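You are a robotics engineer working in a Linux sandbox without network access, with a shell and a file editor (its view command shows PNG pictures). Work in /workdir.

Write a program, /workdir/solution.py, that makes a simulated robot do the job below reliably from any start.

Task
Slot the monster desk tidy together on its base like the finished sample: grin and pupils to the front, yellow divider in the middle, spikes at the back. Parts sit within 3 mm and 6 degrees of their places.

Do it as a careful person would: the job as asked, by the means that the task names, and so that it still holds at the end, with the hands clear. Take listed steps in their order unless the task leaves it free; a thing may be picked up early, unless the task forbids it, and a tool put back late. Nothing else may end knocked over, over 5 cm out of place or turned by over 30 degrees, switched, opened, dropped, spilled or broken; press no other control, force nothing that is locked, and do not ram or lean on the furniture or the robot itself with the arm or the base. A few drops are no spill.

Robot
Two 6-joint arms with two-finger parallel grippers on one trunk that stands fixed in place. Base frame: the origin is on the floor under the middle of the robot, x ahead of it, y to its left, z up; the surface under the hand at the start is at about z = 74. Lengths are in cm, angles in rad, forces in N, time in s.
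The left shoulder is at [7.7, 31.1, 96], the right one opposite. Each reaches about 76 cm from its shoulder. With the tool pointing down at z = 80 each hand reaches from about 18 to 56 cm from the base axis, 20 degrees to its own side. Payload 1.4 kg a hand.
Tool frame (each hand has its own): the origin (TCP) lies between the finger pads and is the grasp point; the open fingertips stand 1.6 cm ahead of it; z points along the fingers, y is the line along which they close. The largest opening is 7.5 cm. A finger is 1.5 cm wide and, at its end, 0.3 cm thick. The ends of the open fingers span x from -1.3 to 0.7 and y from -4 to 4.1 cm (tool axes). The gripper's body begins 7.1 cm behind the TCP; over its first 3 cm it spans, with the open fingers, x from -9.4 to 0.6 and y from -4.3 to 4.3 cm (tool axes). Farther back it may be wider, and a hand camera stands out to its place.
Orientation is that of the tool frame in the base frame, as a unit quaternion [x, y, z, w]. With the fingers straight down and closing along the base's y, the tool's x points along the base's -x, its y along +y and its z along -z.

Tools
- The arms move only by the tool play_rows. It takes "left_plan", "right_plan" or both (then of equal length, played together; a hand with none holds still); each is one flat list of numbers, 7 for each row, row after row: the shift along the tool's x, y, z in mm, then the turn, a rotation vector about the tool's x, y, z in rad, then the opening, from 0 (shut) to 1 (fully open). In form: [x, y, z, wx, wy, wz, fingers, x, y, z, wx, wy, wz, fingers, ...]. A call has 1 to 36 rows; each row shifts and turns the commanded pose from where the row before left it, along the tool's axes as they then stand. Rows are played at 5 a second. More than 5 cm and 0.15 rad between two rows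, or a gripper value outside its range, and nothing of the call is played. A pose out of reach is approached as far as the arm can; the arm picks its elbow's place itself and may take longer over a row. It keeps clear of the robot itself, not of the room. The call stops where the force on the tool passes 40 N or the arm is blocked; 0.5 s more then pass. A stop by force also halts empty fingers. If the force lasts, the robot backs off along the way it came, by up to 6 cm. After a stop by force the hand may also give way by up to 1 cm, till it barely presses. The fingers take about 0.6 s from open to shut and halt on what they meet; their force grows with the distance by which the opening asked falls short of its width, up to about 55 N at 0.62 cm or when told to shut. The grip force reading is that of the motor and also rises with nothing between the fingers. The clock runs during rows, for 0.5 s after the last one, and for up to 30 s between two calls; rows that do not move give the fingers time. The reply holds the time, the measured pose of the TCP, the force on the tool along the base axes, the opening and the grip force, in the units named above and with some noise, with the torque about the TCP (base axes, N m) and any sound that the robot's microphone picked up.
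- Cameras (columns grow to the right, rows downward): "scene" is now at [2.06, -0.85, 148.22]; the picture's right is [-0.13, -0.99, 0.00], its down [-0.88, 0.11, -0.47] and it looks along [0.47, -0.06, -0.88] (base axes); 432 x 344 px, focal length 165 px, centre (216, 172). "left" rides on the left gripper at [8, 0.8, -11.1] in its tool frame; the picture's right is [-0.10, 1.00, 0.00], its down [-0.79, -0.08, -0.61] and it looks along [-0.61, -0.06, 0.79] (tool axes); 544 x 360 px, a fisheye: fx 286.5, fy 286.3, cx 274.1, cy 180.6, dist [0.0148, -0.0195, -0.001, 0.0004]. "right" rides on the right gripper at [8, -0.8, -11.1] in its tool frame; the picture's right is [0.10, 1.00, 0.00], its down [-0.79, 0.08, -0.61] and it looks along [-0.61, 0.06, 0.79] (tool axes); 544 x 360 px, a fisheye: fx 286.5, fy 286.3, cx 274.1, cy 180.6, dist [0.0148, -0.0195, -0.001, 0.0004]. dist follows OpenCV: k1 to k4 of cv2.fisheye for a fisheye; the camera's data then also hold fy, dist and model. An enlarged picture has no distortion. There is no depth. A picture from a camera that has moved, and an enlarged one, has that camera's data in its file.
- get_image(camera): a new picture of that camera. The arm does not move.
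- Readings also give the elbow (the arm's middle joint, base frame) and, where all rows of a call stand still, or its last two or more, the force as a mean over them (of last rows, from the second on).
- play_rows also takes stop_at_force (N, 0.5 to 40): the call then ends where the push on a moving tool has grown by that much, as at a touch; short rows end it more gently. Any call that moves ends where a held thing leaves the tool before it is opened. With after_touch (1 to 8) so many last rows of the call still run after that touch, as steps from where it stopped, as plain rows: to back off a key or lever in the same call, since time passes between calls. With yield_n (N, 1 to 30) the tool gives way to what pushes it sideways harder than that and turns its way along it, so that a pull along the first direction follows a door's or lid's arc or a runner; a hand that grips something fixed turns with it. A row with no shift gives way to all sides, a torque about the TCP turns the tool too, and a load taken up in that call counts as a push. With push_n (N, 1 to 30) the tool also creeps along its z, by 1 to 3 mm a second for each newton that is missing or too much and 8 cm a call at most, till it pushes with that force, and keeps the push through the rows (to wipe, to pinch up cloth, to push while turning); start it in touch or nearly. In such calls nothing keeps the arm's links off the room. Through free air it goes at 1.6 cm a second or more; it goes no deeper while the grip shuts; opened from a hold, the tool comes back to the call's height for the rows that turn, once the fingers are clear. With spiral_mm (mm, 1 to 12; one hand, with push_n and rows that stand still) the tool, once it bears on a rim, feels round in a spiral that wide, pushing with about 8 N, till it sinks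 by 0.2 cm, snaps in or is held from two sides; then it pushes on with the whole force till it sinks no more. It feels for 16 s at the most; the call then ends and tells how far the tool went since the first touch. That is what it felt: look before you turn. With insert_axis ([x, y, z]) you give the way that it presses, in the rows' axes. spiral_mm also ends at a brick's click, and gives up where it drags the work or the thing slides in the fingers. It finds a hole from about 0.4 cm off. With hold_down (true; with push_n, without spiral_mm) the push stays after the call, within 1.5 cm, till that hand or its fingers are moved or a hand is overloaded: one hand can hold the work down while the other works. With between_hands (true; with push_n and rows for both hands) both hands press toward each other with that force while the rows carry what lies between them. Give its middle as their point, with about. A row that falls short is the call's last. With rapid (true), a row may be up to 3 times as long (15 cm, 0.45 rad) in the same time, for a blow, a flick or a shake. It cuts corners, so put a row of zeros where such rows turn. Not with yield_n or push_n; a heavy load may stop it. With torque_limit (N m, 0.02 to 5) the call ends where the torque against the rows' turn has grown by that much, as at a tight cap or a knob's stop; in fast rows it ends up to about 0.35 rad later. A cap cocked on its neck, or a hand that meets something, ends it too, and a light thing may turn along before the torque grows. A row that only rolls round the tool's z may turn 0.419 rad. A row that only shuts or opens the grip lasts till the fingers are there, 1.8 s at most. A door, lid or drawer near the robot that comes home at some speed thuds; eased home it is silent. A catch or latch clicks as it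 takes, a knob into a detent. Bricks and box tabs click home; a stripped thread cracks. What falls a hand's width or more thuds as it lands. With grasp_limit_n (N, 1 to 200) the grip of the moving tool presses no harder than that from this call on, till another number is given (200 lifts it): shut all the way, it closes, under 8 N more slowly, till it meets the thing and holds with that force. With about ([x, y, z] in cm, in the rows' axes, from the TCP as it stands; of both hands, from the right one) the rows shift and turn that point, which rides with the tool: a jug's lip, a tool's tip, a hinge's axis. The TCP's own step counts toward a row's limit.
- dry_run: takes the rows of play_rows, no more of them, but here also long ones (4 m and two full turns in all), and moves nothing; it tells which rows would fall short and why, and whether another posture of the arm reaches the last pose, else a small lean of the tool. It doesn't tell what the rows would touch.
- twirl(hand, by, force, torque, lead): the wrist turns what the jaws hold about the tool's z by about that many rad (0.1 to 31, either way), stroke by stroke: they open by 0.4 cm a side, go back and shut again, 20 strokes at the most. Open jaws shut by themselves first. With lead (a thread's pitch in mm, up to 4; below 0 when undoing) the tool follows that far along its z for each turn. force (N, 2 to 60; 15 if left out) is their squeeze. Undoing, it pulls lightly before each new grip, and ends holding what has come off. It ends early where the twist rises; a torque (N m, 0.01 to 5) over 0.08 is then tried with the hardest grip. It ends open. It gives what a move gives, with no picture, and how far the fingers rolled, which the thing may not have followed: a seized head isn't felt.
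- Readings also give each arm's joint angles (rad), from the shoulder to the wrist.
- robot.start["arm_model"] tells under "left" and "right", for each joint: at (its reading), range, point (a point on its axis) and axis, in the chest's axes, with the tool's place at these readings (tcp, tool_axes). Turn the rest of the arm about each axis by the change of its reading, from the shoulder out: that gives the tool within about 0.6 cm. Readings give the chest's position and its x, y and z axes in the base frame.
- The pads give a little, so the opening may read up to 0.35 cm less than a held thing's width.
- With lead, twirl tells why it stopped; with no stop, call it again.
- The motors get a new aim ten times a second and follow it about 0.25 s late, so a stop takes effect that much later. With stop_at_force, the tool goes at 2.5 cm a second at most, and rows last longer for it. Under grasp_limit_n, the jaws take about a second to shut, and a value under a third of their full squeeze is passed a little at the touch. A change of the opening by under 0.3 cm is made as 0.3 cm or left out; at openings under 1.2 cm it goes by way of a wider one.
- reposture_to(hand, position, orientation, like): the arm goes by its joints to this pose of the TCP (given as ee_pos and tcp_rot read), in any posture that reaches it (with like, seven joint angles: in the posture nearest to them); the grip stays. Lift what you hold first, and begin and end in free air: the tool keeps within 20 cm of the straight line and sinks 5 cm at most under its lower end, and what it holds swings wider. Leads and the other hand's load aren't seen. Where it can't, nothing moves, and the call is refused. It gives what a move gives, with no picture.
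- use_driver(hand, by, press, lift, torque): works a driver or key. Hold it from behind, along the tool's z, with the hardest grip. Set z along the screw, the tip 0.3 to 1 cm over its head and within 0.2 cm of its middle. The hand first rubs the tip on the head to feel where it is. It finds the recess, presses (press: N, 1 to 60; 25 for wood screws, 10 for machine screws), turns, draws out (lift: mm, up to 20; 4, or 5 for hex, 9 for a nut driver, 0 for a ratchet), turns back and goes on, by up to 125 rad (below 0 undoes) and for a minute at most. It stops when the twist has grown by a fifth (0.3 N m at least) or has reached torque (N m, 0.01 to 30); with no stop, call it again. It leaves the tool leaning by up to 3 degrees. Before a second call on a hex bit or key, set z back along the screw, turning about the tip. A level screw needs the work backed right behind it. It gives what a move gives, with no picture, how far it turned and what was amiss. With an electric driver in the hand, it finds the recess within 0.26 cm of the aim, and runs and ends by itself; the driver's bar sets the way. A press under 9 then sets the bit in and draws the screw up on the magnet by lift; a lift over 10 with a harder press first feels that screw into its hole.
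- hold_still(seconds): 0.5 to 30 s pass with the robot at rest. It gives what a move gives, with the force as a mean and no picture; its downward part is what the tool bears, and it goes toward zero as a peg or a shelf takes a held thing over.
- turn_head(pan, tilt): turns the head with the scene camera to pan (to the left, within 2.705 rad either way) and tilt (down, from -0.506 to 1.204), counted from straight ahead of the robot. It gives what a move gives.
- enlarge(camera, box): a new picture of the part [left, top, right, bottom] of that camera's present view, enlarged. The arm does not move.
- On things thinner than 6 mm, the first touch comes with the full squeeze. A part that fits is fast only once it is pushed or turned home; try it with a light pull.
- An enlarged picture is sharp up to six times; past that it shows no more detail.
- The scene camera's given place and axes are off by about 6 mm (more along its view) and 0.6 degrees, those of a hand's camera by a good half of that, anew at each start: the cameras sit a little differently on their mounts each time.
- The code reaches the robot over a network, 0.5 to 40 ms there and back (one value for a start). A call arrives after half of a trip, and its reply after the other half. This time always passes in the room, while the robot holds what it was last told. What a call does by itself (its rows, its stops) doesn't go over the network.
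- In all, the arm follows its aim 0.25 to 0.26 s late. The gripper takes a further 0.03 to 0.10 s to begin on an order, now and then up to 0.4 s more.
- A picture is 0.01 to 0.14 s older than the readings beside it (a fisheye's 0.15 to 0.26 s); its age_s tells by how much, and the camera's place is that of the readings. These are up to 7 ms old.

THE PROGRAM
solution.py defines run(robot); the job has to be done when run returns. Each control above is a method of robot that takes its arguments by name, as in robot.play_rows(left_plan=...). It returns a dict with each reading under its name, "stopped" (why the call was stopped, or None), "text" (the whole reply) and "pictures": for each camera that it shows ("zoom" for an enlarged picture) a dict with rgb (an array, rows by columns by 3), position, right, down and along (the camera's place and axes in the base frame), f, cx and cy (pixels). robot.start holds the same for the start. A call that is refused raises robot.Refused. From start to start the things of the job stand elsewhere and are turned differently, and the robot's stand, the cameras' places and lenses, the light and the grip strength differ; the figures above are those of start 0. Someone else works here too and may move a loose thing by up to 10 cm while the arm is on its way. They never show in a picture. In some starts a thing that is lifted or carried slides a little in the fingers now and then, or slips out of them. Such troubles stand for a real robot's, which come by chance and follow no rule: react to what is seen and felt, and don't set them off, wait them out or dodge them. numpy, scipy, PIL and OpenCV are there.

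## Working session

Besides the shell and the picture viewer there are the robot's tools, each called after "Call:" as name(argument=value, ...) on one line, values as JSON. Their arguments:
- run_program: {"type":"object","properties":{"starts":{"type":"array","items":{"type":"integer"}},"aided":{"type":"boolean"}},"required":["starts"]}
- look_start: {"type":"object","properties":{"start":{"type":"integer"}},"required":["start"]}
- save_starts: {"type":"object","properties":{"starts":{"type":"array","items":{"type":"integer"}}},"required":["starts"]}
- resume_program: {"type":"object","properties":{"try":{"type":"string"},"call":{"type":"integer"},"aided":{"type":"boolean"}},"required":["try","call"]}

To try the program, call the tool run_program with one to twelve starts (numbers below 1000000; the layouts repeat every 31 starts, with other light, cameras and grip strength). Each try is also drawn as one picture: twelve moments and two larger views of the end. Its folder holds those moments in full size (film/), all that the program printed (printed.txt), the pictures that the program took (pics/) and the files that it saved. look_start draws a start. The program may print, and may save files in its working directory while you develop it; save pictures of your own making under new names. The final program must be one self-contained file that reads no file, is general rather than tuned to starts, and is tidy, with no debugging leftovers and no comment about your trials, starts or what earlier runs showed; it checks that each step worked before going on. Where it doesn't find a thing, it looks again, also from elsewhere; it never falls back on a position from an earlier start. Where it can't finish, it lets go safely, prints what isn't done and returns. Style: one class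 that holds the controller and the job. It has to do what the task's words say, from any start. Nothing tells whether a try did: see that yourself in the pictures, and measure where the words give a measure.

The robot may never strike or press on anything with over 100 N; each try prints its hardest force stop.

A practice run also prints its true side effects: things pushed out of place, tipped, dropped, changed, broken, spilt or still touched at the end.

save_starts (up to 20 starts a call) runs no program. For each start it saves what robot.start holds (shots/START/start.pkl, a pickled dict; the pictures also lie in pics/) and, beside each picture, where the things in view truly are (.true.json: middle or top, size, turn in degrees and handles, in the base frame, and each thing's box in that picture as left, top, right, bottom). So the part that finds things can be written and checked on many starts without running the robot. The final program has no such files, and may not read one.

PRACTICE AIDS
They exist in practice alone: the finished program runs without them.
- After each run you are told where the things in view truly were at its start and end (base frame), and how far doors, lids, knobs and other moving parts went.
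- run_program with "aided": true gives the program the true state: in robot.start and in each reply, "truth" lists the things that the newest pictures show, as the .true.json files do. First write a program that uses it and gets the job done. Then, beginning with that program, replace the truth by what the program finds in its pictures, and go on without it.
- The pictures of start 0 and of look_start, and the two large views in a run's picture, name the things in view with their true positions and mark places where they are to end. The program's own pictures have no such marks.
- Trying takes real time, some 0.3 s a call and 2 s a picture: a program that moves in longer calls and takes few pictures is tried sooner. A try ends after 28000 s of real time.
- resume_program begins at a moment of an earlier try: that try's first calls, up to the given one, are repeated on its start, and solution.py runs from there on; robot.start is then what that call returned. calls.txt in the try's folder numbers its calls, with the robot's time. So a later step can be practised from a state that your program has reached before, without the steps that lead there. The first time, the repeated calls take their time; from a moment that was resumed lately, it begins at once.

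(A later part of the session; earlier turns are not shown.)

```bash
cd /workdir && cat src/10_head.py src/20_class.py
```

```text
"""Slots the monster desk tidy together on its base.

The head camera finds the parts. Each part is then picked up by the hand that
can best reach both ends of its trip and is steered into place by fitting the
parts' outlines to the pictures of both hand cameras.

Lengths are in cm and angles in rad; poses are 4 x 4 matrices. A part's own
axes are x across it, y from its front to its back and z up from its foot.
"""
import contextlib
import functools
import itertools
from types import SimpleNamespace as Record

import cv2
import numpy as np
from numpy.linalg import inv as inverse
from scipy.linalg import block_diag
from scipy.spatial import ConvexHull
from scipy.spatial.transform import Rotation

DEGREE = np.pi / 180
X, Y, Z = np.eye(3)
HANDS = {"left": 1, "right": -1}
OTHER = {"left": "right", "right": "left"}

# The arms.
SHOULDER = np.array([6.0, 30.0, 96.0])
SHOULDER_OFFSET, UPPER_ARM, FOREARM, ELBOW_KINK = 2.0, 26.4, 25.22, 0.24
WRIST_LINK, TOOL_LENGTH, TOOL_OFFSET = 7.39, 16.63, 4.4
JOINT_RANGE = np.array([[-2.583, 3.019], [-1.536, 2.059], [0.035, 3.054],
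                        [-1.536, 1.536], [0.035, 3.107], [-2.059, 2.059]])
JOINT_PACE = np.array([32, 32, 28, 22, 22, 16])
MAX_STRETCH, MAX_OPENING, FINGERTIP = 51.0, 7.5, 1.6
TOOL_DOWN = np.diag([-1.0, 1.0, -1.0, 1.0])
# A finger's straight edge, and its sections along the tool: z, the other edge and the thickness.
FINGER_EDGE = 0.65
FINGER = [(1.55, -0.53, 0.29), (-0.2, -1.96, 0.57), (-4.2, -6.4, 2.8), (-5.2, -9.5, 3.0),
          (-6.0, -9.5, 3.0)]
# Balls round a hand and its camera: x, y, z and radius. The robot keeps its links farther apart.
HAND_BALLS = np.array([(-4.4, 0, -12, 4.0), (-2, 2.5, -6, 4.2), (-2, -2.5, -6, 4.2),
                       (-7, 2.5, -6.5, 4.0), (-7, -2.5, -6.5, 4.0), (-0.5, 2, -0.5, 2.8),
                       (-0.5, -2, -0.5, 2.8), (3.5, 0, -13, 2.5), (8.6, 0, -11.6, 2.9)])
LINK_RADIUS = 4.8
BALL_RADII = np.r_[np.full(11, LINK_RADIUS), HAND_BALLS[:, 3]]
KEEP_OUT = np.r_[np.full(11, LINK_RADIUS + 2.0), HAND_BALLS[:, 3]]
# The trunk, with a margin: x and z of its platform's front edge, and x and radius of the neck.
PLATFORM_EDGE, NECK_X, NECK_RADIUS = (16.0, 87.0), -8.0, 12.0
MAP_SCALE, GRIP_FORCE, LIGHT_GRIP, PRESS, EASING, LIFT = 9.0, 40.0, 8.0, 1.2, 0.9, 3.6
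LEANS, EYE_LEANS = np.array([4, 7, 10]) * DEGREE, np.array([16, 24]) * DEGREE
MAX_MOVES, MAX_ATTEMPTS = 25, 12
HANDY_X, MAX_DRAG = 53.3, 4.2
PARKING = {"left": (19.0, 38.0, 100.0), "right": (19.0, -46.0, 100.0)}

# The kit.
TABLE_Z, BOARD_Z = 74.0, 74.9
THICKNESS, SLOT_WIDTH, CHAMFER = 0.6, 0.68, 0.15
BASE_HEIGHT, GROOVE_DEPTH, GROOVE_X, GROOVE_LENGTH = 1.4, 0.7, 5.0, 11.35
WALL_HEIGHT, SLOT_PITCH, TAB_X, TAB_HEIGHT = 8.0, 4.0, 2.6, 1.2
EYE_RADIUS, EYE_MIDDLE, EYE_THICKNESS = 1.68, 1.3, 1.58

# Colour classes and their typical red, green and blue.
GREY, WOOD, PURPLE, ORANGE, YELLOW, GREEN, UNKNOWN = range(7)
TINTS = np.array([[0, 0, 0], [0.72, 0.57, 0.4], [0.576, 0.389, 0.72], [0.882, 0.441, 0.168],
                  [0.773, 0.611, 0.17], [0.573, 0.764, 0.298]])
HUES = np.array([0, 36, 274, 20, 52, 85])


def doubt(cm, degrees):
    """Standard errors along and about a body's own three axes."""
    return np.r_[np.ones(3) * cm, np.ones(3) * degrees * DEGREE]


# An arm's unknowns: its joints' offsets, its trunk's pose and its camera's mount.
ARM_DOUBT = np.r_[np.array([0.8, 0.7, 0.8, 2.0, 2.0, 2.6]) * DEGREE,
                  doubt(0.6, 0.7), doubt((0.3, 0.3, 0.45), 0.4)]
HEAD_DOUBT, MODEL_DOUBT = doubt((0.5, 0.5, 0.9), 0.6), doubt(0.015, 0.12)
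SEATED_DOUBT = doubt((0.02, 0.02, 0.002), (0.7, 0.03, 0.2))


def shift(x=0.0, y=0.0, z=0.0):
    pose = np.eye(4)
    pose[:3, 3] = x, y, z
    return pose


def turn(vector, about=(0.0, 0.0, 0.0)):
    pose = np.eye(4)
    pose[:3, :3] = cv2.Rodrigues(np.asarray(vector, float))[0]
    pose[:3, 3] = about - pose[:3, :3] @ about
    return pose


def frame(x_axis, y_axis, z_axis, origin):
    left, _, right = np.linalg.svd(np.array([x_axis, y_axis, z_axis], float).T)
    pose = shift(*origin)
    pose[:3, :3] = left @ right
    return pose


def place(pose, points):
    """Points carried by one pose, or by each of a stack of poses."""
    moved = np.asarray(points, float) @ np.swapaxes(pose[..., :3, :3], -1, -2)
    return moved + (pose[:3, 3] if pose.ndim == 2 else pose[:, None, :3, 3])


def gap(pose, goal):
    """The shift and the rotation vector, in common axes, from a pose to a goal."""
    rotation = Rotation.from_matrix(goal[:3, :3] @ pose[:3, :3].T).as_rotvec()
    return np.r_[goal[:3, 3] - pose[:3, 3], rotation]


def stepped(pose, step):
    """The pose at the far end of a gap."""
    return shift(*step[:3]) @ turn(step[3:], pose[:3, 3]) @ pose


def twist(step):
    return shift(*step[:3]) @ turn(step[3:])


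def adjoint(pose):
    """Turns a small step in the pose's own axes into one about the room's origin."""
    axes = pose[:3, :3]
    return np.block([[axes, np.cross(pose[:3, 3], axes.T).T], [np.zeros((3, 3)), axes]])


def dot(vectors, others):
    return (vectors * others).sum(axis=-1)


def length(vectors):
    return np.linalg.norm(vectors, axis=-1)


def unit(vectors):
    return vectors / (length(vectors)[..., None] + 1e-12)


def arm_plane(heading):
    """The level directions along and across an arm with this heading."""
    outward = np.multiply.outer(np.cos(heading), X) + np.multiply.outer(np.sin(heading), Y)
    return outward, np.cross(Z, outward)


def link(pitch, outward):
    return np.sin(pitch)[..., None] * outward + np.cos(pitch)[..., None] * Z


def arm_angles(hand, tools):
    """The joint angles for tool poses, and by how much they keep within the arm's reach."""
    side, across, ahead = HANDS[hand], tools[..., :3, 0], tools[..., :3, 2]
    wrist = tools[..., :3, 3] - TOOL_OFFSET * across - TOOL_LENGTH * ahead - SHOULDER * (1, side, 1)
    heading = np.arctan2(wrist[..., 1], wrist[..., 0])
    outward, sideways = arm_plane(heading)
    pitch = np.arctan2(dot(ahead, outward), ahead[..., 2]) % (2 * np.pi)
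    span = wrist - SHOULDER_OFFSET * outward - WRIST_LINK * link(pitch, outward)
    bend = (dot(span, span) - UPPER_ARM ** 2 - FOREARM ** 2) / (2 * UPPER_ARM * FOREARM)
    bend = np.arccos(np.clip(bend, -1, 1))
    lift = np.arctan2(dot(span, outward), span[..., 2]) - np.arctan2(
        FOREARM * np.sin(bend), UPPER_ARM + FOREARM * np.cos(bend))
    unrolled = np.cross(sideways, link(pitch, outward))
    roll = np.arctan2(dot(np.cross(unrolled, across), ahead), dot(unrolled, across))
    angles = np.stack([-side * heading, lift, bend + ELBOW_KINK, pitch - lift - bend - ELBOW_KINK,
                       np.arccos(np.clip(-side * dot(ahead, sideways), -1, 1)), -side * roll], -1)
    slack = np.minimum(angles - JOINT_RANGE[:, 0], JOINT_RANGE[:, 1] - angles).min(axis=-1)
    return angles, np.minimum(slack, (MAX_STRETCH - length(span)) / 10)


def arm_chain(hand, angles):
    """The tool pose for joint angles, and each joint's place and axis."""
    side = HANDS[hand]
    heading, lift, bend, flex, swing, roll = np.moveaxis(angles, -1, 0)
    outward, sideways = arm_plane(-side * heading)
    last = link(lift + bend + flex, outward)
    joints = SHOULDER * (1, side, 1) + np.cumsum(np.stack(
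        [0 * last, SHOULDER_OFFSET * outward, UPPER_ARM * link(lift, outward),
         FOREARM * link(lift + bend - ELBOW_KINK, outward), WRIST_LINK * last, 0 * last], -2), -2)
    ahead = np.sin(swing)[..., None] * last - side * np.cos(swing)[..., None] * sideways
    unrolled = np.cross(sideways, last)
    across = (np.cos(roll)[..., None] * unrolled
              - side * np.sin(roll)[..., None] * np.cross(ahead, unrolled))
    tools = np.tile(np.eye(4), angles.shape[:-1] + (1, 1))
    tools[..., :3, :] = np.stack([across, np.cross(ahead, across), ahead, joints[..., 5, :]
                                  + TOOL_OFFSET * across + TOOL_LENGTH * ahead], -1)
    axes = [0 * last - side * Z, sideways, sideways, sideways, -side * unrolled, -side * ahead]
    return tools, joints, np.stack(axes, -2)


def solid(corners, colour=UNKNOWN):
    """A convex body as its corners and its outward planes."""
    corners = np.asarray(corners, float)
    planes = np.unique(ConvexHull(corners).equations.round(5), axis=0)
    return Record(corners=corners, planes=planes, colour=colour)


def block(xs, ys, zs):
    return solid(list(itertools.product(xs, ys, zs)))


def plate(outline, thickness):
    return solid([(x, y, z) for x, z in outline for y in (-thickness / 2, thickness / 2)])


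def edge(start, end, face, other_face, colour, mark=False, pitch=0.2):
    """Spots along an edge: place, direction, two face normals, colour and kind.

    The rim of a dark mark has the surface's normal and the way into the mark.
    """
    start, end = np.asarray(start, float), np.asarray(end, float)
    count = max(1, round(length(end - start) / pitch))
    spots = start + (np.arange(count)[:, None] + 0.5) / count * (end - start)
    shared = np.r_[unit(end - start), face, other_face, colour, mark]
    return np.c_[spots, np.tile(shared, (count, 1))]


def prism_edges(outline, thickness, colour):
    """The outer edges of a plate whose outline runs anticlockwise in x and z."""
    corners = np.array([(x, 0.0, z) for x, z in outline])
    sides = np.roll(corners, -1, axis=0) - corners
    normals = unit(np.cross(Y, sides))
    half, edges = Y * thickness / 2, []
    for i, (corner, side) in enumerate(zip(corners, sides)):
        edges += [edge(corner + s * half, corner + side + s * half, s * Y, normals[i], colour)
                  for s in (-1, 1)]
        if sides[i - 1] @ normals[i] > 1e-6:
            edges.append(edge(corner - half, corner + half, normals[i - 1], normals[i], colour))
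    return edges


def mark_edges(corners, normal, colour):
    corners = np.asarray(corners, float)
    edges = []
    for start, end in zip(corners, np.roll(corners, -1, axis=0)):
        inward = unit(np.cross(normal, end - start))
        inward *= np.sign(inward @ (corners.mean(axis=0) - start))
        edges.append(edge(start, end, normal, inward, colour, mark=True))
    return edges


def shape(solids, edges=(), colour=None):
    for piece in solids if colour else ():
        piece.colour = colour
    corners = np.vstack([piece.corners for piece in solids])
    low, high = corners.min(axis=0), corners.max(axis=0)
    return Record(solids=solids, edges=np.vstack([np.zeros((0, 14)), *edges]), low=low, high=high,
                  middle=(low + high) / 2, radius=length(high - low) / 2,
                  box=block(*zip(low, high)))


def skin(solids, pitch):
    """Points spread over the surfaces of these solids."""
    points = []
    for piece in solids:
        for corners in piece.corners[ConvexHull(piece.corners).simplices]:
            count = int(2 * length(corners - np.roll(corners, 1, axis=0)).max() / pitch) + 1
            a, b = np.triu_indices(count + 1)
            points.append(np.c_[a, b - a, count - b] @ corners / count)
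    points = np.vstack([piece.corners for piece in solids] + points)
    return points[np.unique(np.round(points / pitch), axis=0, return_index=True)[1]]


def placed_edges(pose, edges):
    axes = edges[:, 3:12].reshape(-1, 3, 3) @ pose[:3, :3].T
    return np.c_[place(pose, edges[:, :3]), axes.reshape(-1, 9), edges[:, 12:]]


def joined(pieces):
    """One shape from pairs of a shape and its pose."""
    solids = [solid(place(pose, part.corners), part.colour)
              for piece, pose in pieces for part in piece.solids]
    return shape(solids, [placed_edges(pose, piece.edges) for piece, pose in pieces])


def slot_outline(x, mouth, end):
    """A slot's corners in their anticlockwise order round the panel."""
    way = np.sign(end - mouth)
    half = way * SLOT_WIDTH / 2
    near = [(half + way * CHAMFER, mouth), (half, mouth + way * CHAMFER), (half, end)]
    return [(x - dx, z) for dx, z in near] + [(x + dx, z) for dx, z in near[::-1]]


def comb(half_width, slots, heights):
    """The teeth between a panel's slots."""
    cuts = [x + s * SLOT_WIDTH / 2 for x in slots for s in (-1, 1)]
    return [block(xs, (-THICKNESS / 2, THICKNESS / 2), heights)
            for xs in np.reshape([-half_width, *cuts, half_width], (-1, 2))]


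def side_shape():
    half, top = 5.6, GROOVE_DEPTH + WALL_HEIGHT
    floor, slots = top - WALL_HEIGHT / 2, (-SLOT_PITCH, 0.0, SLOT_PITCH)
    outline = [(-half, 0), (half, 0), (half, top)]
    for x in slots[::-1]:
        outline += slot_outline(x, top, floor)
    outline.append((-half, top))
    solids = comb(half, [], (0, floor)) + comb(half, slots, (floor, top))
    return shape(solids, prism_edges(outline, THICKNESS, PURPLE), PURPLE)


def cross_shape(colour, top, crests=(), marks=()):
    half, roof, slots = 6.6, WALL_HEIGHT / 2 + 0.04, (-GROOVE_X, GROOVE_X)
    outline = [(-half, 0), *slot_outline(slots[0], 0, roof), *slot_outline(slots[1], 0, roof),
               (half, 0), (half, top), *itertools.chain(*crests), (-half, top)]
    solids = comb(half, slots, (0, roof)) + comb(half, [], (roof, top))
    solids += [plate(crest, THICKNESS) for crest in crests]
    return shape(solids, prism_edges(outline, THICKNESS, colour) + list(marks), colour)


def face_shape():
    top, tip = WALL_HEIGHT, WALL_HEIGHT + TAB_HEIGHT
    tabs = [[(x + 0.6, top), (x + 0.6, tip - 0.12), (x + 0.5, tip), (x - 0.5, tip),
             (x - 0.6, tip - 0.12), (x - 0.6, top)] for x in (TAB_X, -TAB_X)]
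    grin = [(3.83 * np.cos(a), -THICKNESS / 2, 6.0 - 3.6 * np.sin(a))
            for a in np.linspace(0, np.pi, 19)]
    return cross_shape(GREEN, top, tabs, mark_edges(grin, -Y, GREEN)[:-1])


def spiked_shape():
    spikes = [[(x + 2.0, 9.5), (x, 12.0), (x - 2.0, 9.5)] for x in (4.4, 0.0, -4.4)]
    return cross_shape(ORANGE, 9.5, spikes)


def eye_shape():
    start = np.arcsin(EYE_MIDDLE / EYE_RADIUS)
    outline = [(EYE_RADIUS * np.cos(a), EYE_MIDDLE + EYE_RADIUS * np.sin(a))
               for a in np.linspace(-start, np.pi + start, 25)]
    socket = [(-0.65, -0.35, 0), (0.65, -0.35, 0), (0.65, 0.35, 0), (-0.65, 0.35, 0)]
    edges = prism_edges(outline, EYE_THICKNESS, GREY) + mark_edges(socket, -Z, GREY)
    return shape([plate(outline[::3], EYE_THICKNESS)], edges)


def base_shape():
    half, depth, top = 7.48, 13.56, BASE_HEIGHT
    outline = [(-half, 0.02), (half, 0.02), (half, top - 0.02), (-half, top - 0.02)]
    edges = prism_edges(outline, depth, WOOD)
    for x in (-GROOVE_X, GROOVE_X):
        edges += mark_edges([(x + a * SLOT_WIDTH / 2, b * GROOVE_LENGTH / 2, top)
                             for a, b in ((-1, -1), (1, -1), (1, 1), (-1, 1))], Z, WOOD)
    return shape([plate(outline, depth)], edges)


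def board_shape():
    low = TABLE_Z - BOARD_Z
    outline = [(-41.0, low), (41.0, low), (41.0, 0), (-41.0, 0)]
    return shape([plate(outline, 32.0)], [part[::6] for part in prism_edges(outline, 32.0, GREY)])


@functools.lru_cache(maxsize=64)
def gripper_shape(opening):
    solids = [block((-9.6, 0.8), (-4.5, 4.5), (-9.3, -6.0)),
              block((-9.4, -1.3), (-3.1, 3.1), (-20.0, -9.3))]
    edges = []
    for side in (-1, 1):
        levels = np.array([[(x, side * (opening / 2 + y), z) for x in (back, FINGER_EDGE)
                            for y in (0, thickness)] for z, back, thickness in FINGER])
        solids += [solid([*upper, *lower]) for upper, lower in zip(levels, levels[1:])]
        tip, pad = levels[:2]
        edges += [edge(tip[2], tip[3], X, Z, GREY, pitch=0.02),
                  edge(tip[3], pad[3], X, side * Y, GREY, pitch=0.1),
                  edge(tip[2], tip[0], -side * Y, Z, GREY),
                  edge(tip[0], pad[0], -side * Y, -X, GREY)]
    return shape(solids, edges)


@functools.lru_cache(maxsize=64)
def gripper_probes(opening):
    """Points and balls, as x, y, z and radius, that stand for the gripper and its camera."""
    solids = gripper_shape(opening).solids
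    tips = [piece for piece in solids if piece.corners[:, 2].max() > -1]
    points = np.vstack([skin(tips, 0.55), skin(solids, 1.5)])
    camera = [(8.6, 0, -11.6, 2.7), (5.5, 0, -13.0, 1.8), (2.5, 0, -13.0, 1.8)]
    return np.vstack([np.c_[points, np.zeros(len(points))], camera])


def arm_balls(hand, angles):
    """The centres of balls that enclose an arm: eleven along its links, then the hand's."""
    tools, joints, _ = arm_chain(hand, angles)
    links = [(joint, share) for joint in (1, 2) for share in np.arange(0.2, 1.1, 0.2)] + [(3, 1)]
    centres = [joints[:, joint] * (1 - share) + joints[:, joint + 1] * share for joint, share in links]
    return np.concatenate([np.stack(centres, 1), place(tools, HAND_BALLS[:, :3])], axis=1)


def room_between(sets, others, radii):
    """The least gap between each set of balls and one other such set."""
    return (length(sets[:, :, None] - others) - radii - radii[:, None]).min(axis=(1, 2))


SHAPES = {"base": base_shape(), "side": side_shape(), "divider": cross_shape(YELLOW, WALL_HEIGHT),
          "spiked": spiked_shape(), "face": face_shape(), "eye": eye_shape(),
          "board": board_shape(),
          "stand": shape([block((-3.0, 3.0), ys, (0, 2.0)) for ys in ((-1.2, -0.36), (0.36, 1.2))])}
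# Round the board: the table, the window wall on the left and other people's things on the right.
SHAPES["room"] = shape([block((-99, 99), (-60, 70), (-20, TABLE_Z - BOARD_Z)),
                        block((-99, -55), (-70, 70), (-20, 99)),
                        block((54.5, 99), (-10, 70), (-20, 10))])
WORK_AREA = shift(47.0, 0, BOARD_Z) @ turn(-Z * np.pi / 2)
FURNITURE = ("board", "room")
PANEL_COLOURS = {"side": PURPLE, "divider": YELLOW, "spiked": ORANGE, "face": GREEN}

# Each seat's kind of part and its pose on the base.
SEATS = {
    "right side": ("side", shift(GROOVE_X, 0, BASE_HEIGHT - GROOVE_DEPTH) @ turn(Z * np.pi / 2)),
    "left side": ("side", shift(-GROOVE_X, 0, BASE_HEIGHT - GROOVE_DEPTH) @ turn(Z * np.pi / 2)),
    "divider": ("divider", shift(0, 0, BASE_HEIGHT)),
    "spikes": ("spiked", shift(0, SLOT_PITCH, BASE_HEIGHT)),
    "face": ("face", shift(0, -SLOT_PITCH, BASE_HEIGHT)),
    "left eye": ("eye", shift(-TAB_X, -SLOT_PITCH, BASE_HEIGHT + WALL_HEIGHT)),
    "right eye": ("eye", shift(TAB_X, -SLOT_PITCH, BASE_HEIGHT + WALL_HEIGHT)),
}
SHAPES["sample"] = joined([(SHAPES["base"], np.eye(4))]
                          + [(SHAPES[kind], pose) for kind, pose in SEATS.values()])
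HALF_TURN, QUARTER_TURN = turn(Z * np.pi), turn(X * np.pi / 2)
# For each kind: the heights over its seat at which it enters a joint, and the seats that bear it.
CROSS_JOINT = ((WALL_HEIGHT, WALL_HEIGHT / 2), ("left side", "right side"))
JOINTS = {"side": ((GROOVE_DEPTH,), ()), "eye": ((TAB_HEIGHT,), ("face",)),
          "divider": CROSS_JOINT, "spiked": CROSS_JOINT, "face": CROSS_JOINT}
# How loose parts may be found: upright, on either face, on their heads or leaning on something.
STEADY_RESTS = [np.eye(4), QUARTER_TURN, inverse(QUARTER_TURN)]
EYE_RESTS = STEADY_RESTS + [QUARTER_TURN @ QUARTER_TURN]
PANEL_RESTS = STEADY_RESTS + [turn(X * lean * DEGREE) @ turn(Y * edge_down * np.pi / 2)
                              for lean in (25, -25, 50, -50, 72, -72) for edge_down in range(4)]


def pinches(spot, ahead, closing, width, opening, cost, lean=0.0, firm=True):
    """The two grasps, in a part's axes, whose fingertips reach a spot."""
    return [Record(pose=frame(np.cross(way, ahead), way, ahead, spot - FINGERTIP * ahead),
                   width=width, opening=opening, cost=cost, lean=lean, firm=firm)
            for way in (closing, -closing)]


def panel_grasps(kind, top, places, flank, slot, tooth):
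    """Pinches of a panel's faces from all round, and of its outer teeth for when it lies flat.

    A leaning pinch reaches farther, and pulls the panel straight as it is lifted.
    """
    half, grasps = SHAPES[kind].high[0], []
    holds = [(x, top - 1.3, 0, lean, 0.12 * (abs(x) - min(np.abs(places))) + 5 * abs(lean) + 100 * lean ** 2)
             for x in places for lean in np.r_[0, LEANS, -LEANS]]
    for side in (-1, 1):
        holds += [(side * (half - 1.0), flank, -side * 90, 0, 1), (side * 2, 1.3, 180, 0, 1)]
    for (x, z, inward, lean, cost), tilt in itertools.product(holds, np.arange(-70, 71, 10) * DEGREE):
        ahead = np.sin(inward * DEGREE + tilt) * X - np.cos(inward * DEGREE + tilt) * Z
        spot = np.array([x, 0, z + 2.5 * abs(lean)]) + 1.4 * ahead
        grasps += pinches(spot, ahead, Y, THICKNESS, 2.2 + 3 * abs(lean), cost + 0.5 * tilt ** 2, lean)
    width = half - slot - SLOT_WIDTH / 2
    for side, face, tilt in itertools.product((-1, 1), (-1, 1), np.arange(-40, 41, 10) * DEGREE):
        spot = np.array([side * (half - width / 2), face * (0.2 - 0.6 * abs(np.sin(tilt))), tooth])
        ahead = face * np.cos(tilt) * Y + np.sin(tilt) * Z
        grasps += pinches(spot, ahead, X, width, width + 0.32, 4 + 2 * abs(tilt), firm=False)
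    return grasps


def eye_grasps():
    """Pinches of an eye's faces and of its rim, from all round."""
    grasps, middle = [], EYE_MIDDLE * Z
    for angle in np.arange(48) * np.pi / 24:
        ahead = np.sin(angle) * X - np.cos(angle) * Z
        cost = 0.3 * (1 - np.cos(angle))
        for lean in np.r_[0, EYE_LEANS, -EYE_LEANS] if np.cos(angle) > 0.7 else [0]:
            grasps += pinches(middle + (0.7 - 2 * abs(lean)) * ahead, ahead, Y, EYE_THICKNESS,
                              2.9 + 2 * abs(lean), cost + 12 * abs(lean), lean)
        ahead = np.sin(angle) * Y - np.cos(angle) * Z
        for depth in (0.25, 0.8):
            grasps += pinches(middle + depth * ahead, ahead, X, 2 * EYE_RADIUS, 4.5, cost + 1.1 - depth)
    return grasps


GRASPS = {"side": panel_grasps("side", GROOVE_DEPTH + WALL_HEIGHT, (2, -2), 3.0, SLOT_PITCH, 6.6),
          "divider": panel_grasps("divider", WALL_HEIGHT, (0, 2, -2, 4, -4), 6.0, GROOVE_X, 1.9),
          "spiked": panel_grasps("spiked", 10.0, (0, 2, -2, 4, -4), 10.1, GROOVE_X, 1.9),
          "face": panel_grasps("face", WALL_HEIGHT, (0, 2, -2, 4, -4), 6.0, GROOVE_X, 1.9),
          "eye": eye_grasps()}




class Trouble(Exception):
    """A step did not work out."""


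class DeskTidyJob:
    """The controller and the job."""

    def __init__(self, robot):
        self.robot, self.readings = robot, {}
        self.random = np.random.default_rng(0)
        self.cast = {camera: np.ones(3) for camera in (*HANDS, "scene")}
        self.estimate, self.covariance = np.zeros(0), np.zeros((0, 0))
        self.head_slot = self.allot(HEAD_DOUBT)
        self.arms = {hand: Record(slot=self.allot(ARM_DOUBT), angles=None, gripper=Record(
            kind="gripper", holder=hand, anchor=np.eye(4), slot=None)) for hand in HANDS}
        self.bodies, self.base, self.board = [], None, None
        self.setbacks, self.calibrated = 0, False
        self.read(robot.start)
        for hand, arm in self.arms.items():
            arm.lens = robot.start["pictures"][hand]
            arm.mount = inverse(arm.reading) @ self.camera_pose(arm.lens)
            arm.opening = arm.width

    def read(self, reply):
        """Takes in a reply's readings; an arm's errors drift as it moves."""
        self.readings.update(reply)
        for hand, arm in self.arms.items():
            arm.reading = shift(*self.readings[hand + "_ee_pos"])
            arm.reading[:3, :3] = Rotation.from_quat(self.readings[hand + "_tcp_rot"]).as_matrix()
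            angles, arm.width = arm_angles(hand, arm.reading)[0], self.readings[hand + "_grip_width"]
            if arm.angles is not None:
                travel = min(length(angles - arm.angles), 1.0)
                self.loosen(arm.slot, np.full(6, np.sqrt(0.0002 + 0.02 * travel) * DEGREE))
            arm.angles, arm.gripper.shape = angles, gripper_shape(round(max(arm.width, 0), 2))
        self.refresh()
        return reply

    def named(self, *kinds):
        return [body for body in self.bodies if body.kind in kinds]

    def landmarks(self):
        return self.named("base", "sample", *PANEL_COLOURS)

    def besides(self, body):
        return [other for other in self.bodies if other is not body]

    def forget(self, body):
        self.bodies = self.besides(body)

    def load(self, hand):
        return next((body for body in self.bodies if body.holder == hand), None)

    # ---------------------------------------------------------------- the estimate
    # One Kalman filter holds the errors of the arms, the cameras and the bodies' poses.

    def allot(self, doubts):
        start = len(self.estimate)
        self.estimate = np.r_[self.estimate, np.zeros(len(doubts))]
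        self.covariance = block_diag(self.covariance, np.diag(doubts ** 2))
        return np.arange(start, len(self.estimate))

    def loosen(self, slot, doubts):
        self.covariance[slot[:len(doubts)], slot[:len(doubts)]] += doubts ** 2

    def new_body(self, kind):
        return Record(kind=kind, shape=SHAPES[kind], slot=self.allot(np.ones(6)), holder=None,
                      anchor=np.eye(4), pose=np.eye(4))

    def assume(self, body, pose, doubts, holder=None):
        """Starts a body's estimate afresh, standing in the room or riding with a hand."""
        body.holder, body.pose = holder, pose
        body.anchor = inverse(self.tool(holder)) @ pose if holder else pose
        self.estimate[body.slot] = self.covariance[body.slot] = self.covariance[:, body.slot] = 0
        self.loosen(body.slot, doubts)

    def fasten(self, body, pose, doubts):
        """Starts a body's estimate afresh, sharing the errors of the base's."""
        self.assume(body, pose, doubts)
        rates = np.eye(len(self.estimate))
        rates[body.slot] += adjoint(inverse(pose)) @ self.motion(self.base)
        self.covariance = rates @ self.covariance @ rates.T

    def trunk(self, hand):
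        chest = shift(z=SHOULDER[2])
        return chest @ twist(self.estimate[self.arms[hand].slot[6:12]]) @ inverse(chest)

    def tool(self, hand):
        """Where the tool truly is."""
        arm = self.arms[hand]
        return self.trunk(hand) @ arm_chain(hand, arm.angles + self.estimate[arm.slot[:6]])[0]

    def solve(self, hand, tools):
        """The joint readings at which the tool is truly at these poses, and their slack."""
        angles, slack = arm_angles(hand, inverse(self.trunk(hand)) @ tools)
        angles = angles - self.estimate[self.arms[hand].slot[:6]]
        return angles, np.minimum(slack, arm_angles(hand, arm_chain(hand, angles)[0])[1])

    def eyepoint(self, hand):
        """The hand camera's pose in the tool's axes."""
        arm = self.arms[hand]
        return arm.mount @ twist(self.estimate[arm.slot[12:]])

    def refresh(self, view=None, bodies=()):
        """Brings the poses of the bodies and of a view into line with the estimate."""
        tools = {hand: self.tool(hand) for hand in HANDS}
        for body in (*self.bodies, *bodies, *self.grippers()):
            step = np.eye(4) if body.slot is None else twist(self.estimate[body.slot])
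            body.pose = tools.get(body.holder, np.eye(4)) @ body.anchor @ step
        if view and view.holder:
            view.pose = tools[view.holder] @ self.eyepoint(view.holder)
        elif view:
            view.pose = view.anchor @ twist(self.estimate[view.slot])

    def grippers(self):
        return [arm.gripper for arm in self.arms.values()]

    def motion(self, thing):
        """How a body or a camera moves in the room with each of the unknowns."""
        rates = np.zeros((6, len(self.estimate)))
        if thing.holder:
            slot = self.arms[thing.holder].slot
            _, joints, axes = arm_chain(thing.holder, self.arms[thing.holder].angles
                                        + self.estimate[slot[:6]])
            rates[:, slot[:6]] = np.c_[np.cross(joints, axes), axes].T
            rates[:, slot[6:12]] = adjoint(shift(z=SHOULDER[2]))
        if thing.slot is not None:
            rates[:, thing.slot] = adjoint(thing.pose)
        return rates

    def relative_motion(self, body, other):
        return adjoint(inverse(body.pose)) @ (self.motion(body) - self.motion(other))
```

```bash
cd /workdir && cat src/50_motion.py src/60_plan.py
```

```text
    # ---------------------------------------------------------------- moving

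    def play(self, hand, path=(), opening=None, still=0, **options):
        """Moves an arm by the steps between its reading and these joint readings."""
        arm = self.arms[hand]
        arm.opening = arm.opening if opening is None else opening
        fingers, pose, rows = np.clip(arm.opening / MAX_OPENING, 0, 1), arm.reading, []
        for goal in arm_chain(hand, np.reshape(path, (-1, 6)))[0]:
            step, pose = gap(np.eye(4), inverse(pose) @ goal), goal
            count = int(max(length(step[:3]) / 4.8, length(step[3:]) / 0.145)) + 1
            step /= count
            rows += [[*10 * step[:3] @ turn(i * step[3:])[:3, :3], *step[3:], fingers]
                     for i in range(count)]
        rows += [[0] * 6 + [fingers]] * still
        for first in range(0, len(rows), 36):
            plan = {hand + "_plan": np.ravel(rows[first:first + 36]).tolist()}
            if self.read(self.robot.play_rows(**plan, **options))["stopped"]:
                return False
        return True

    def move(self, hand, path):
        """Plays a path and makes sure that nothing was met or lost on it."""
        arm, load, free = self.arms[hand], self.load(hand), self.play(hand, path, still=1)
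        if not free:
            self.play(hand, still=4)
        if load and arm.width < 0.25:
            self.forget(load)
            raise Trouble(f"the {load.kind} slipped out of the {hand} hand")
        if not free or length(gap(arm.reading, arm_chain(hand, path[-1])[0])[:3]) > 3.5:
            raise Trouble(f"the {hand} hand was stopped on its way")

    def line(self, hand, goal, pitch=0.7):
        """The joint readings along a straight way to a tool pose."""
        start = self.tool(hand)
        step = gap(start, goal)
        count = int(max(length(step[:3]) / pitch, length(step[3:]) / 0.06)) + 1
        tools = [stepped(start, share * step) for share in np.arange(1, count + 1) / count]
        angles, slack = self.solve(hand, np.array(tools))
        if slack.min() < -0.03:
            raise Trouble(f"the {hand} hand cannot reach its goal")
        return angles

    def steer(self, hand, goal, tolerance=0.1, tries=3):
        """Brings the tool to a nearby pose, going by the readings; returns what is left."""
        for attempt in range(tries + 1):
            error = gap(self.tool(hand), goal)
            left = max(length(error[:3]), 8 * length(error[3:]))
            if left < tolerance or attempt == tries:
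                return left
            self.move(hand, self.line(hand, goal))

    @staticmethod
    def distances(points, radii, bodies, limit=4.0):
        """For sets of balls, how far each set stays from the bodies, up to a limit."""
        least = np.full(len(points), limit)
        low, high = points.min(axis=1), points.max(axis=1)
        for body in bodies:
            middle = place(body.pose, body.shape.middle)
            sets = np.flatnonzero(length(np.clip(middle, low, high) - middle)
                                  < body.shape.radius + radii.max() + limit)
            local = place(inverse(body.pose), points[sets])
            apart = np.maximum(body.shape.low - local, local - body.shape.high).max(axis=-1) - radii
            which, ball = np.nonzero(apart < least[sets, None])
            for piece in body.shape.solids if len(which) else ():
                height = (local[which, ball] @ piece.planes[:, :3].T + piece.planes[:, 3]).max(axis=1)
                np.minimum.at(least, sets[which], height - radii[ball])
        return least

    def clearance(self, hand, angles, opening, bodies, others=None, load=None):
        """How far an arm at these joint readings keeps from bodies and from the robot."""
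        true = angles + self.estimate[self.arms[hand].slot[:6]]
        tools = self.trunk(hand) @ arm_chain(hand, true)[0]
        probes, balls = gripper_probes(round(opening, 1)), arm_balls(hand, angles)
        if load:
            points = place(inverse(self.tool(hand)) @ load.pose, skin(load.shape.solids, 1.0))
            probes = np.vstack([probes, np.c_[points, np.zeros(len(points))]])
        gaps = [self.distances(place(tools, probes[:, :3]), probes[:, 3], bodies),
                self.distances(balls[:, 6:11], np.full(5, LINK_RADIUS), bodies),
                (length(np.maximum(balls[..., ::2] - PLATFORM_EDGE, 0)) - BALL_RADII).min(axis=1),
                (length(balls[..., :2] - (NECK_X, 0)) - BALL_RADII).min(axis=1) - NECK_RADIUS,
                (length(balls[:, 11:, None] - balls[:, None, :4]) - HAND_BALLS[:, 3:] - 6.0).min(axis=(1, 2))]
        for other in [self.arms[OTHER[hand]].angles] if others is None else others:
            gaps.append(room_between(balls, arm_balls(OTHER[hand], other[None])[0], KEEP_OUT))
        return np.min(gaps, axis=0)

    def route(self, hand, goal, effort=400):
        """A free path of joint readings to the goal, or None; it is grown from both ends."""
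        arm, load = self.arms[hand], self.load(hand)
        bodies, ends = self.besides(load) + [self.arms[OTHER[hand]].gripper], np.array([arm.angles, goal])
        margins = self.clearance(hand, ends, arm.width, bodies, load=load)
        margins = np.minimum(margins - 0.15, 0.7 * margins)
        spots = arm_chain(hand, ends)[0][:, :3, 3]

        def leg(start, end):
            return np.linspace(start, end, int(np.abs((end - start) * JOINT_PACE).max()) + 2)[1:]

        def free(start, end, care):
            path = leg(start, end)
            away = length(arm_chain(hand, path)[0][:, None, :3, 3] - spots)
            needed = np.minimum((margins + 0.2 * care * np.maximum(away - 1, 0)).min(axis=1), 2 * care)
            parts = [part for part in np.array_split(np.arange(len(path)), 3) if len(part)]
            return all((self.clearance(hand, path[part], arm.width, bodies, load=load)
                        > needed[part]).all() for part in parts)

        trees = [[[end]] for end in ends]
        for count in range(effort):
            tree, others, care = trees[count % 2], trees[1 - count % 2], 1 - count / 700
            branch = tree[self.random.integers(len(tree)) * (self.random.random() < 0.6)]
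            if count:
                wildness = min(count / 40, 1) * self.random.random()
                lift = self.random.uniform(2, 10) * (Z + wildness * self.random.normal(size=3))
                stop = arm_angles(hand, shift(*lift) @ arm_chain(hand, branch[-1])[0])[0]
                stop += self.random.normal(0, 0.25 * wildness, 6)
                stop = np.clip(stop, *(JOINT_RANGE + (0.03, -0.03)).T)
                if arm_angles(hand, arm_chain(hand, stop)[0])[1] < 0 or not free(branch[-1], stop, care):
                    continue
                branch = branch + [stop]
                tree.append(branch)
            other = others[self.random.integers(len(others))]
            if free(branch[-1], other[-1], care):
                stops = (branch + other[::-1])[::1 - count % 2 * 2]
                legs = [leg(start, end) for start, end in zip(stops, stops[1:])]
                return np.vstack([np.vstack([way[:3], way[3:-3:2], way[3:][-3:], way[-1:]])
                                  for way in legs])
        return None

    def withdraw(self, hand):
        """Draws a hand that is among things straight out from them."""
        load, tool = self.load(hand), self.tool(hand)
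        angles, slack = self.solve(hand, np.array([
            shift(z=way) @ tool if load else self.backed_off(tool, way) for way in np.arange(0, 12, 0.7)]))
        clear = self.clearance(hand, angles, self.arms[hand].width, self.besides(load), [], load) > 0.6
        count = np.argmax(clear | (slack < 0))
        if count:
            self.move(hand, angles[1:count + 1])

    def travel(self, hand, goal):
        """Takes the tool to a pose by a free path."""
        angles = self.solve(hand, goal)[0]
        if np.abs(angles - self.arms[hand].angles).max() > 0.03:
            self.withdraw(hand)
            path = self.route(hand, angles)
            if path is None:
                raise Trouble(f"the {hand} hand has no free way")
            self.move(hand, path)

    def park(self, hand):
        if length(self.tool(hand)[:3, 3] - PARKING[hand]) > 4:
            self.travel(hand, shift(*PARKING[hand]) @ TOOL_DOWN)

    # ---------------------------------------------------------------- looking

    def hand_view(self, hand, points, least=200):
        """A hand camera's picture, enlarged round these points."""
        lens = self.arms[hand].lens
        size = np.array(lens["rgb"].shape[1::-1])
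        local = place(inverse(self.tool(hand) @ self.eyepoint(hand)), points)
        angles = np.arctan2(length(local[:, :2]), local[:, 2])
        pixels = (lens["cx"], lens["cy"]) + lens["f"] * angles[:, None] * unit(local[:, :2])
        pixels = np.clip(pixels, (50, 0), size - (50, 0))
        low, high = pixels.min(axis=0), pixels.max(axis=0)
        half = np.clip((high - low).max() + 30, least, size[1]) / 2
        middle = np.clip((low + high) / 2, half, size - half)
        box = np.clip(np.round([middle - half, middle + half]), 0, size)
        zoom = self.read(self.robot.enlarge(camera=hand, box=box.ravel().tolist()))["pictures"]["zoom"]
        return self.make_view(hand, zoom["rgb"], zoom["f"], (zoom["cx"], zoom["cy"]))

    def observe(self, view, focus=None):
        """Folds a view into the estimate; tells whether the body in focus is there.

        Should that body not fit, it is sought in a wider range.
        """
        bodies, before = self.named("eye") + self.landmarks(), self.snapshot()
        self.fit(view, bodies)
        sure = [body for body in bodies if len(body.spots) < 20 or body.support > 0.35]
        if len(sure) < len(bodies):
            self.restore(before, view)
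            self.fit(view, sure)
        if focus is None or focus.support > 0.6:
            return True
        count, support, after = len(focus.spots), focus.support, self.snapshot()
        for scale in (1, 3):
            self.restore(before, view)
            self.fit(view, [body for body in sure if body is not focus])
            self.unsettle(focus, 0.35 * scale, 3.5 * scale)
            self.fit(view, [focus])
            if focus.support > max(support + 0.3, 0.65) and len(focus.spots) > 0.6 * count:
                return True
        self.restore(after, view)
        focus.support = support
        return support > 0.3

    def unsettle(self, body, cm, degrees):
        """Allows for a body having slid between the fingers, or on what it rests on."""
        if body.holder:
            closing = np.abs(body.pose[:3, :3].T @ self.tool(body.holder)[:3, 1])
            self.loosen(body.slot, doubt(cm * (1.05 - closing), degrees * (0.1 + closing)))
        else:
            self.loosen(body.slot, self.resting(cm, degrees, 0.4 * cm, 0.7 * degrees)(body.pose))

    def assembly(self):
        """The base and what stands on it."""
        return [body for body in self.named("base", "eye", *PANEL_COLOURS)
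                if not body.holder and length(gap(self.base.pose, body.pose)[:2]) < 6.5]

    def jostle(self, cm, degrees):
        """Allows for the assembly having been pushed, and for unbraced sides having tipped."""
        rates = np.zeros((len(self.estimate), 6))
        for body in self.assembly():
            rates[body.slot] = adjoint(inverse(body.pose) @ self.base.pose)
            if body.kind == "side" and not self.occupant("divider"):
                self.loosen(body.slot, doubt(0, (degrees, 0, 0)))
        self.covariance += rates * doubt((cm, cm, 0), (0, 0, degrees)) ** 2 @ rates.T

    def look(self, hand, body, *more, seeking=True):
        corners = np.vstack([place(part.pose, part.shape.box.corners) for part in (body, *more)])
        return self.observe(self.hand_view(hand, corners), body if seeking else None)

    def way_to_view(self, hand, points, towards, distances=(24, 29, 37, 46), others=None, margin=2.5):
        """A path to where the camera sees the points from near a given direction, or None."""
        arm, load, spot = self.arms[hand], self.load(hand), points.mean(axis=0)
        headings, pitches = np.meshgrid(np.arange(24) * np.pi / 12, np.arange(18, 85, 13) * DEGREE)
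        outward, sideways = arm_plane(headings.ravel())
        sights = link(np.pi / 2 + pitches.ravel(), outward)
        cameras = np.array([frame(side, np.cross(sight, side), sight, spot)
                            for sight, side in zip(sights, sideways)])
        mounts = np.array([shift(z=-distance) @ turn(Z * roll * np.pi / 6) @ turn(-X * aim * DEGREE)
                           @ inverse(self.eyepoint(hand)) for distance in distances
                           for roll in range(12) for aim in (10, 20)])
        tools = (cameras[:, None] @ mounts).reshape(-1, 4, 4)
        angles, slack = self.solve(hand, tools)
        turned = np.arccos(np.clip(-sights @ unit(np.array(towards)).T, -1, 1)).min(axis=1)
        costs = np.repeat(turned, len(mounts)) + 0.06 * length(angles - arm.angles)
        costs += np.tile(0.015 * length(mounts[:, :3, 3]), len(cameras))
        order = [i for i in np.argsort(costs) if slack[i] > 0.25]
        screens, found, tries = self.besides(load) + [self.arms[OTHER[hand]].gripper], [], 0
        riders = [(body.shape, inverse(self.tool(hand)) @ body.pose) for body in (arm.gripper, load) if body]
        for first in range(0, len(order), 50):
            batch = np.array(order[first:first + 50])
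            for i in batch[self.clearance(hand, angles[batch], arm.width, screens, others, load) > margin]:
                own = [Record(shape=outer, pose=tools[i] @ pose) for outer, pose in riders]
                camera = (tools[i] @ self.eyepoint(hand))[:3, 3]
                found.append((costs[i] + 2 * self.hidden(points, camera, screens + own).mean(), i))
            while found and (len(found) > 120 or min(found)[0] < costs[batch[-1]] or len(batch) < 50):
                best, tries = min(found)[1], tries + 1
                path = self.route(hand, angles[best], 60)
                if path is not None or tries > 8:
                    return path
                found = [entry for entry in found if length(angles[entry[1]] - angles[best]) > 0.5]
        return None

    # ---------------------------------------------------------------- planning
    # A part goes from station to station. Each station has a cost for each hand and grasp.

    @staticmethod
    def backed_off(tools, distance=4.5):
        """The tool poses from which these are approached: from above, then along the fingers."""
        closing, ahead, tools = tools[..., :3, 1], tools[..., :3, 2], tools.copy()
        upward, straight = Z - closing[..., 2:] * closing, min(distance, 2.0)
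        tools[..., :3, 3] += (distance - straight) * unit(upward - ahead) - straight * ahead
        return tools

    @staticmethod
    def holds(grasps, taking=False):
        """The tool's poses in a part's axes while it takes the part, or once it carries it."""
        return np.array([turn(X * grasp.lean, grasp.pose[:3, 3]) @ grasp.pose
                         if taking and grasp.lean else grasp.pose for grasp in grasps])

    def present_grasp(self, body):
        """The number of the grasp that is most like the way in which a part is held."""
        errors = self.holds(GRASPS[body.kind]) - inverse(body.pose) @ self.tool(body.holder)
        return ((errors * (5, 5, 5, 1)) ** 2).sum(axis=(1, 2)).argmin()

    def station(self, body, pose, rise, action=None):
        """A pose at which a part is left by this action or, without one, is taken."""
        tools, costs = pose @ self.holds(GRASPS[body.kind], taking=not action), []
        corners = np.array([(x, y, z) for x, z in ((-9.6, -5.2), (10.5, -9.7)) for y in (-4, 4)])
        headroom = place(tools, corners)[..., 2].min(axis=1) - TABLE_Z
        for hand in HANDS:
            slack = self.solve(hand, np.array([tools, shift(z=rise) @ tools, self.backed_off(tools)]))[1]
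            slack = (slack + [[0], [0.02], [0.04]]).min(axis=0)
            cost = (6 * np.maximum(0.2 - slack, 0) + 50 * np.maximum(0.08 - slack, 0)
                    + 0.12 * np.maximum(6 - headroom, 0) + self.setbacks * self.random.random(len(tools)))
            costs.append(np.where((slack > 0.03) & (headroom > 0), cost, np.inf))
        return Record(pose=pose, tools=tools, costs=np.array(costs), checked=set(), action=action,
                      taker=None)

    @staticmethod
    def in_hand(body, side, index):
        """The station of a part that one hand holds by this grasp."""
        costs = np.full((2, len(GRASPS[body.kind])), np.inf)
        costs[side, index] = 0
        return Record(costs=costs, checked={(side, index)})

    def origin(self, body):
        if body.holder:
            return self.in_hand(body, list(HANDS).index(body.holder), self.present_grasp(body))
        return self.station(body, body.pose, LIFT)

    def is_free(self, body, station, side, index):
        """Whether a grasp at a station was checked before; if not, it gets its full cost now."""
        if (side, index) in station.checked:
            return True
        station.checked.add((side, index))
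        hand, grasp = list(HANDS)[side], GRASPS[body.kind][index]
        if station.taker:
            if self.meeting(body, hand, grasp.pose, station.taker) is None:
                station.costs[side, index] = np.inf
            return False
        tools = np.array([self.backed_off(station.tools[index], back) for back in (0, 1.5, 3, 4.5)])
        least, own = (self.clearance(hand, self.solve(hand, tools)[0], grasp.opening, bodies, []).min()
                      for bodies in (self.besides(body), [Record(shape=body.shape, pose=station.pose)]))
        clear = min(least, own) > (0.1 if grasp.firm else -0.15)
        station.costs[side, index] += 1.5 * max(0.6 - least, 0) if clear else np.inf
        return False

    def free_spots(self, body, count):
        """Places on the board with room round them and within good reach."""
        grid = np.stack(np.meshgrid(np.arange(-37, 38, 2), np.arange(-12, 13, 2), [0]), -1)
        spots = place(self.board.pose, grid.reshape(-1, 3))
        others = [other for other in self.besides(body) if other.kind not in FURNITURE]
        room = self.distances(spots[:, None] + 1.5 * Z, np.zeros(1), others, 11.0)
        reach = np.min([np.abs(length(spots - SHOULDER * (1, side, 1)) - 40) for side in (1, -1)], axis=0)
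        merit, chosen = room - 0.25 * reach, []
        for _ in range(count):
            chosen.append(spots[merit.argmax()])
            merit[length(spots - chosen[-1]) < 14] = -np.inf
        return chosen

    def stopovers(self, body):
        """Pairs of stations at which a part can be set down and taken anew.

        An eye may be let go at a slant, from which it settles by itself.
        """
        pairs, slants = [], np.array([0, 9, -9, 18, -18] if body.kind == "eye" else [0]) * DEGREE
        for spot, way in itertools.product(self.free_spots(body, 3), STEADY_RESTS):
            for rest in self.headings(way, 30):
                rest = self.grounded(body, shift(*spot) @ rest, BOARD_Z)
                taken = self.station(body, rest, LIFT)
                for slant in slants:
                    pose = self.grounded(body, rest @ turn(X * slant), BOARD_Z)
                    left = self.station(body, pose, LIFT, functools.partial(self.set_down, pose, rest))
                    left.costs += 3.0 - 0.5 * rest[2, 2] + 5 * abs(slant)
                    pairs.append((left, taken))
        return pairs

    def relays(self, body):
        """Pairs of stations at which one hand passes a panel to the other."""
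        grasps, pairs = GRASPS[body.kind], []
        balls = place(self.holds(grasps), HAND_BALLS[:, :3])
        for index, grasp in enumerate(grasps):
            if grasp.firm and not grasp.lean:
                room = room_between(balls, balls[index], HAND_BALLS[:, 3])
                for side in (0, 1):
                    costs = np.full((2, len(grasps)), np.inf)
                    costs[side, room > 1] = 2.5 + 0.5 * np.maximum(3 - room[room > 1], 0)
                    pairs.append((Record(costs=costs, checked=set(), taker=grasp,
                                         action=functools.partial(self.hand_over, grasp)),
                                  self.in_hand(body, 1 - side, index)))
        return pairs

    def meeting(self, body, giver, hold, grasp):
        """A pose in the air at which a held panel can be taken by the other hand, or None."""
        poses = np.tile(np.eye(4), (4000, 1, 1))
        poses[:, :3, :3] = Rotation.from_quat(self.random.normal(size=(len(poses), 4))).as_matrix()
        poses[:, :3, 3] = self.random.uniform((30, -10, 94), (48, 10, 106), (len(poses), 3))
        poses = poses @ shift(*-body.shape.middle)
        angles, slack, merit = {}, 0.35, 0
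        for hand, tools in ((giver, poses @ hold), (OTHER[giver], poses @ grasp.pose)):
            angles[hand], margin = self.solve(hand, np.array([tools, self.backed_off(tools)]))
            slack, merit = np.minimum(slack, margin.min(axis=0)), merit - 0.1 * tools[:, 2, 2]
        for i in [i for i in np.argsort(-slack - merit) if slack[i] > 0.12][:20]:
            if all(self.clearance(hand, angles[hand][:, i], grasp.opening, self.besides(body),
                                  angles[OTHER[hand]][:1, i]).min() > 0.8 for hand in HANDS):
                return poses[i]
        return None

    def cheapest(self, body, start, ends, stops=()):
        """The cost and the first move of the cheapest chain of up to four moves."""
        effort = np.array([[np.inf if self.load(hand) and body.holder != hand else 0] for hand in HANDS])
        effort = effort + [grasp.cost for grasp in GRASPS[body.kind]]

        def best(taken, onward):
            costs = taken.costs + onward.costs
            side, index = divmod(costs.argmin(), costs.shape[1])
            end, later = onward.choices[onward.which[side, index]]
            return costs[side, index], [(taken, end, side, index), *later]

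        for _ in range(1500):
            choices, costs = [(end, []) for end in ends], [end.costs for end in ends]
            for level in range(4 if stops else 1):
                onward = Record(choices=choices[:], costs=np.min(costs, 0) + effort,
                                which=np.argmin(costs, 0))
                del choices[len(ends):], costs[len(ends):]
                for left, taken in stops if level < 3 else ():
                    cost, chain = best(taken, onward)
                    if np.isfinite(cost):
                        choices.append((left, chain))
                        costs.append(left.costs + cost)
            cost, chain = best(start, onward)
            if np.isinf(cost):
                break
            if all([self.is_free(body, station, side, index)
                    for *stations, side, index in chain for station in stations]):
                _, end, side, index = chain[0]
                return Record(cost=cost, body=body, hand=list(HANDS)[side], action=end.action,
                              grasp=GRASPS[body.kind][index])
        return Record(cost=np.inf)

    def plan(self, body, seat):
        """The next move that brings a part nearer to its seat."""
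        start = self.origin(body)
        ends = [self.station(body, self.seat_pose(seat) @ way, JOINTS[body.kind][0][0] + 2.5,
                             functools.partial(self.insert, seat, way)) for way in self.ways_round(body)]
        for end in ends:
            end.costs[:, [not grasp.firm for grasp in GRASPS[body.kind]]] = np.inf
        move = self.cheapest(body, start, ends)
        if move.cost > 4:
            stops = self.stopovers(body) if body.kind == "eye" else self.relays(body)
            move = self.cheapest(body, start, ends, stops)
        return move

    @staticmethod
    def ways_round(body):
        return [np.eye(4)] if body.kind in ("face", "eye") else [np.eye(4), HALF_TURN]

    def seat_pose(self, seat):
        """Where a seat is, going by the base and by how the parts that bear it stand."""
        kind, pose = SEATS[seat]
        bearers = [self.misfit(name).sway for name in JOINTS[kind][1]]
        drift = np.mean(bearers, axis=0) if bearers else np.zeros(3)
        return shift(*np.clip(drift[:2], -0.5, 0.5)) @ self.base.pose @ pose

    def misfit(self, seat):
        """The part nearest to a seat, how far its top is off, and its errors in place and angle.

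        A part cannot sink through its seat, so half a centimetre of that counts as an error of sight.
        """
        kind, pose = SEATS[seat]
        pose, results = self.base.pose @ pose, [Record(body=None, sway=np.zeros(3), distance=np.inf)]
        for body in self.named(kind):
            error = place(body.pose - pose, body.shape.middle)
            results.append(Record(
                body=body, sway=place(body.pose - pose, Z * body.shape.high[2]),
                distance=length(error - Z * np.clip(error[2], -0.5, 0)),
                angle=min(length(gap(pose @ way, body.pose)[3:]) for way in self.ways_round(body))))
        return min(results, key=lambda result: result.distance)

    def occupant(self, seat):
        fit = self.misfit(seat)
        return fit.body if fit.distance < 0.28 and fit.angle < 4 * DEGREE and not fit.body.holder else None

    def loose(self, kind):
        seated = [self.occupant(seat) for seat in SEATS]
        return [body for body in self.named(kind) if not any(body is other for other in seated)]
```

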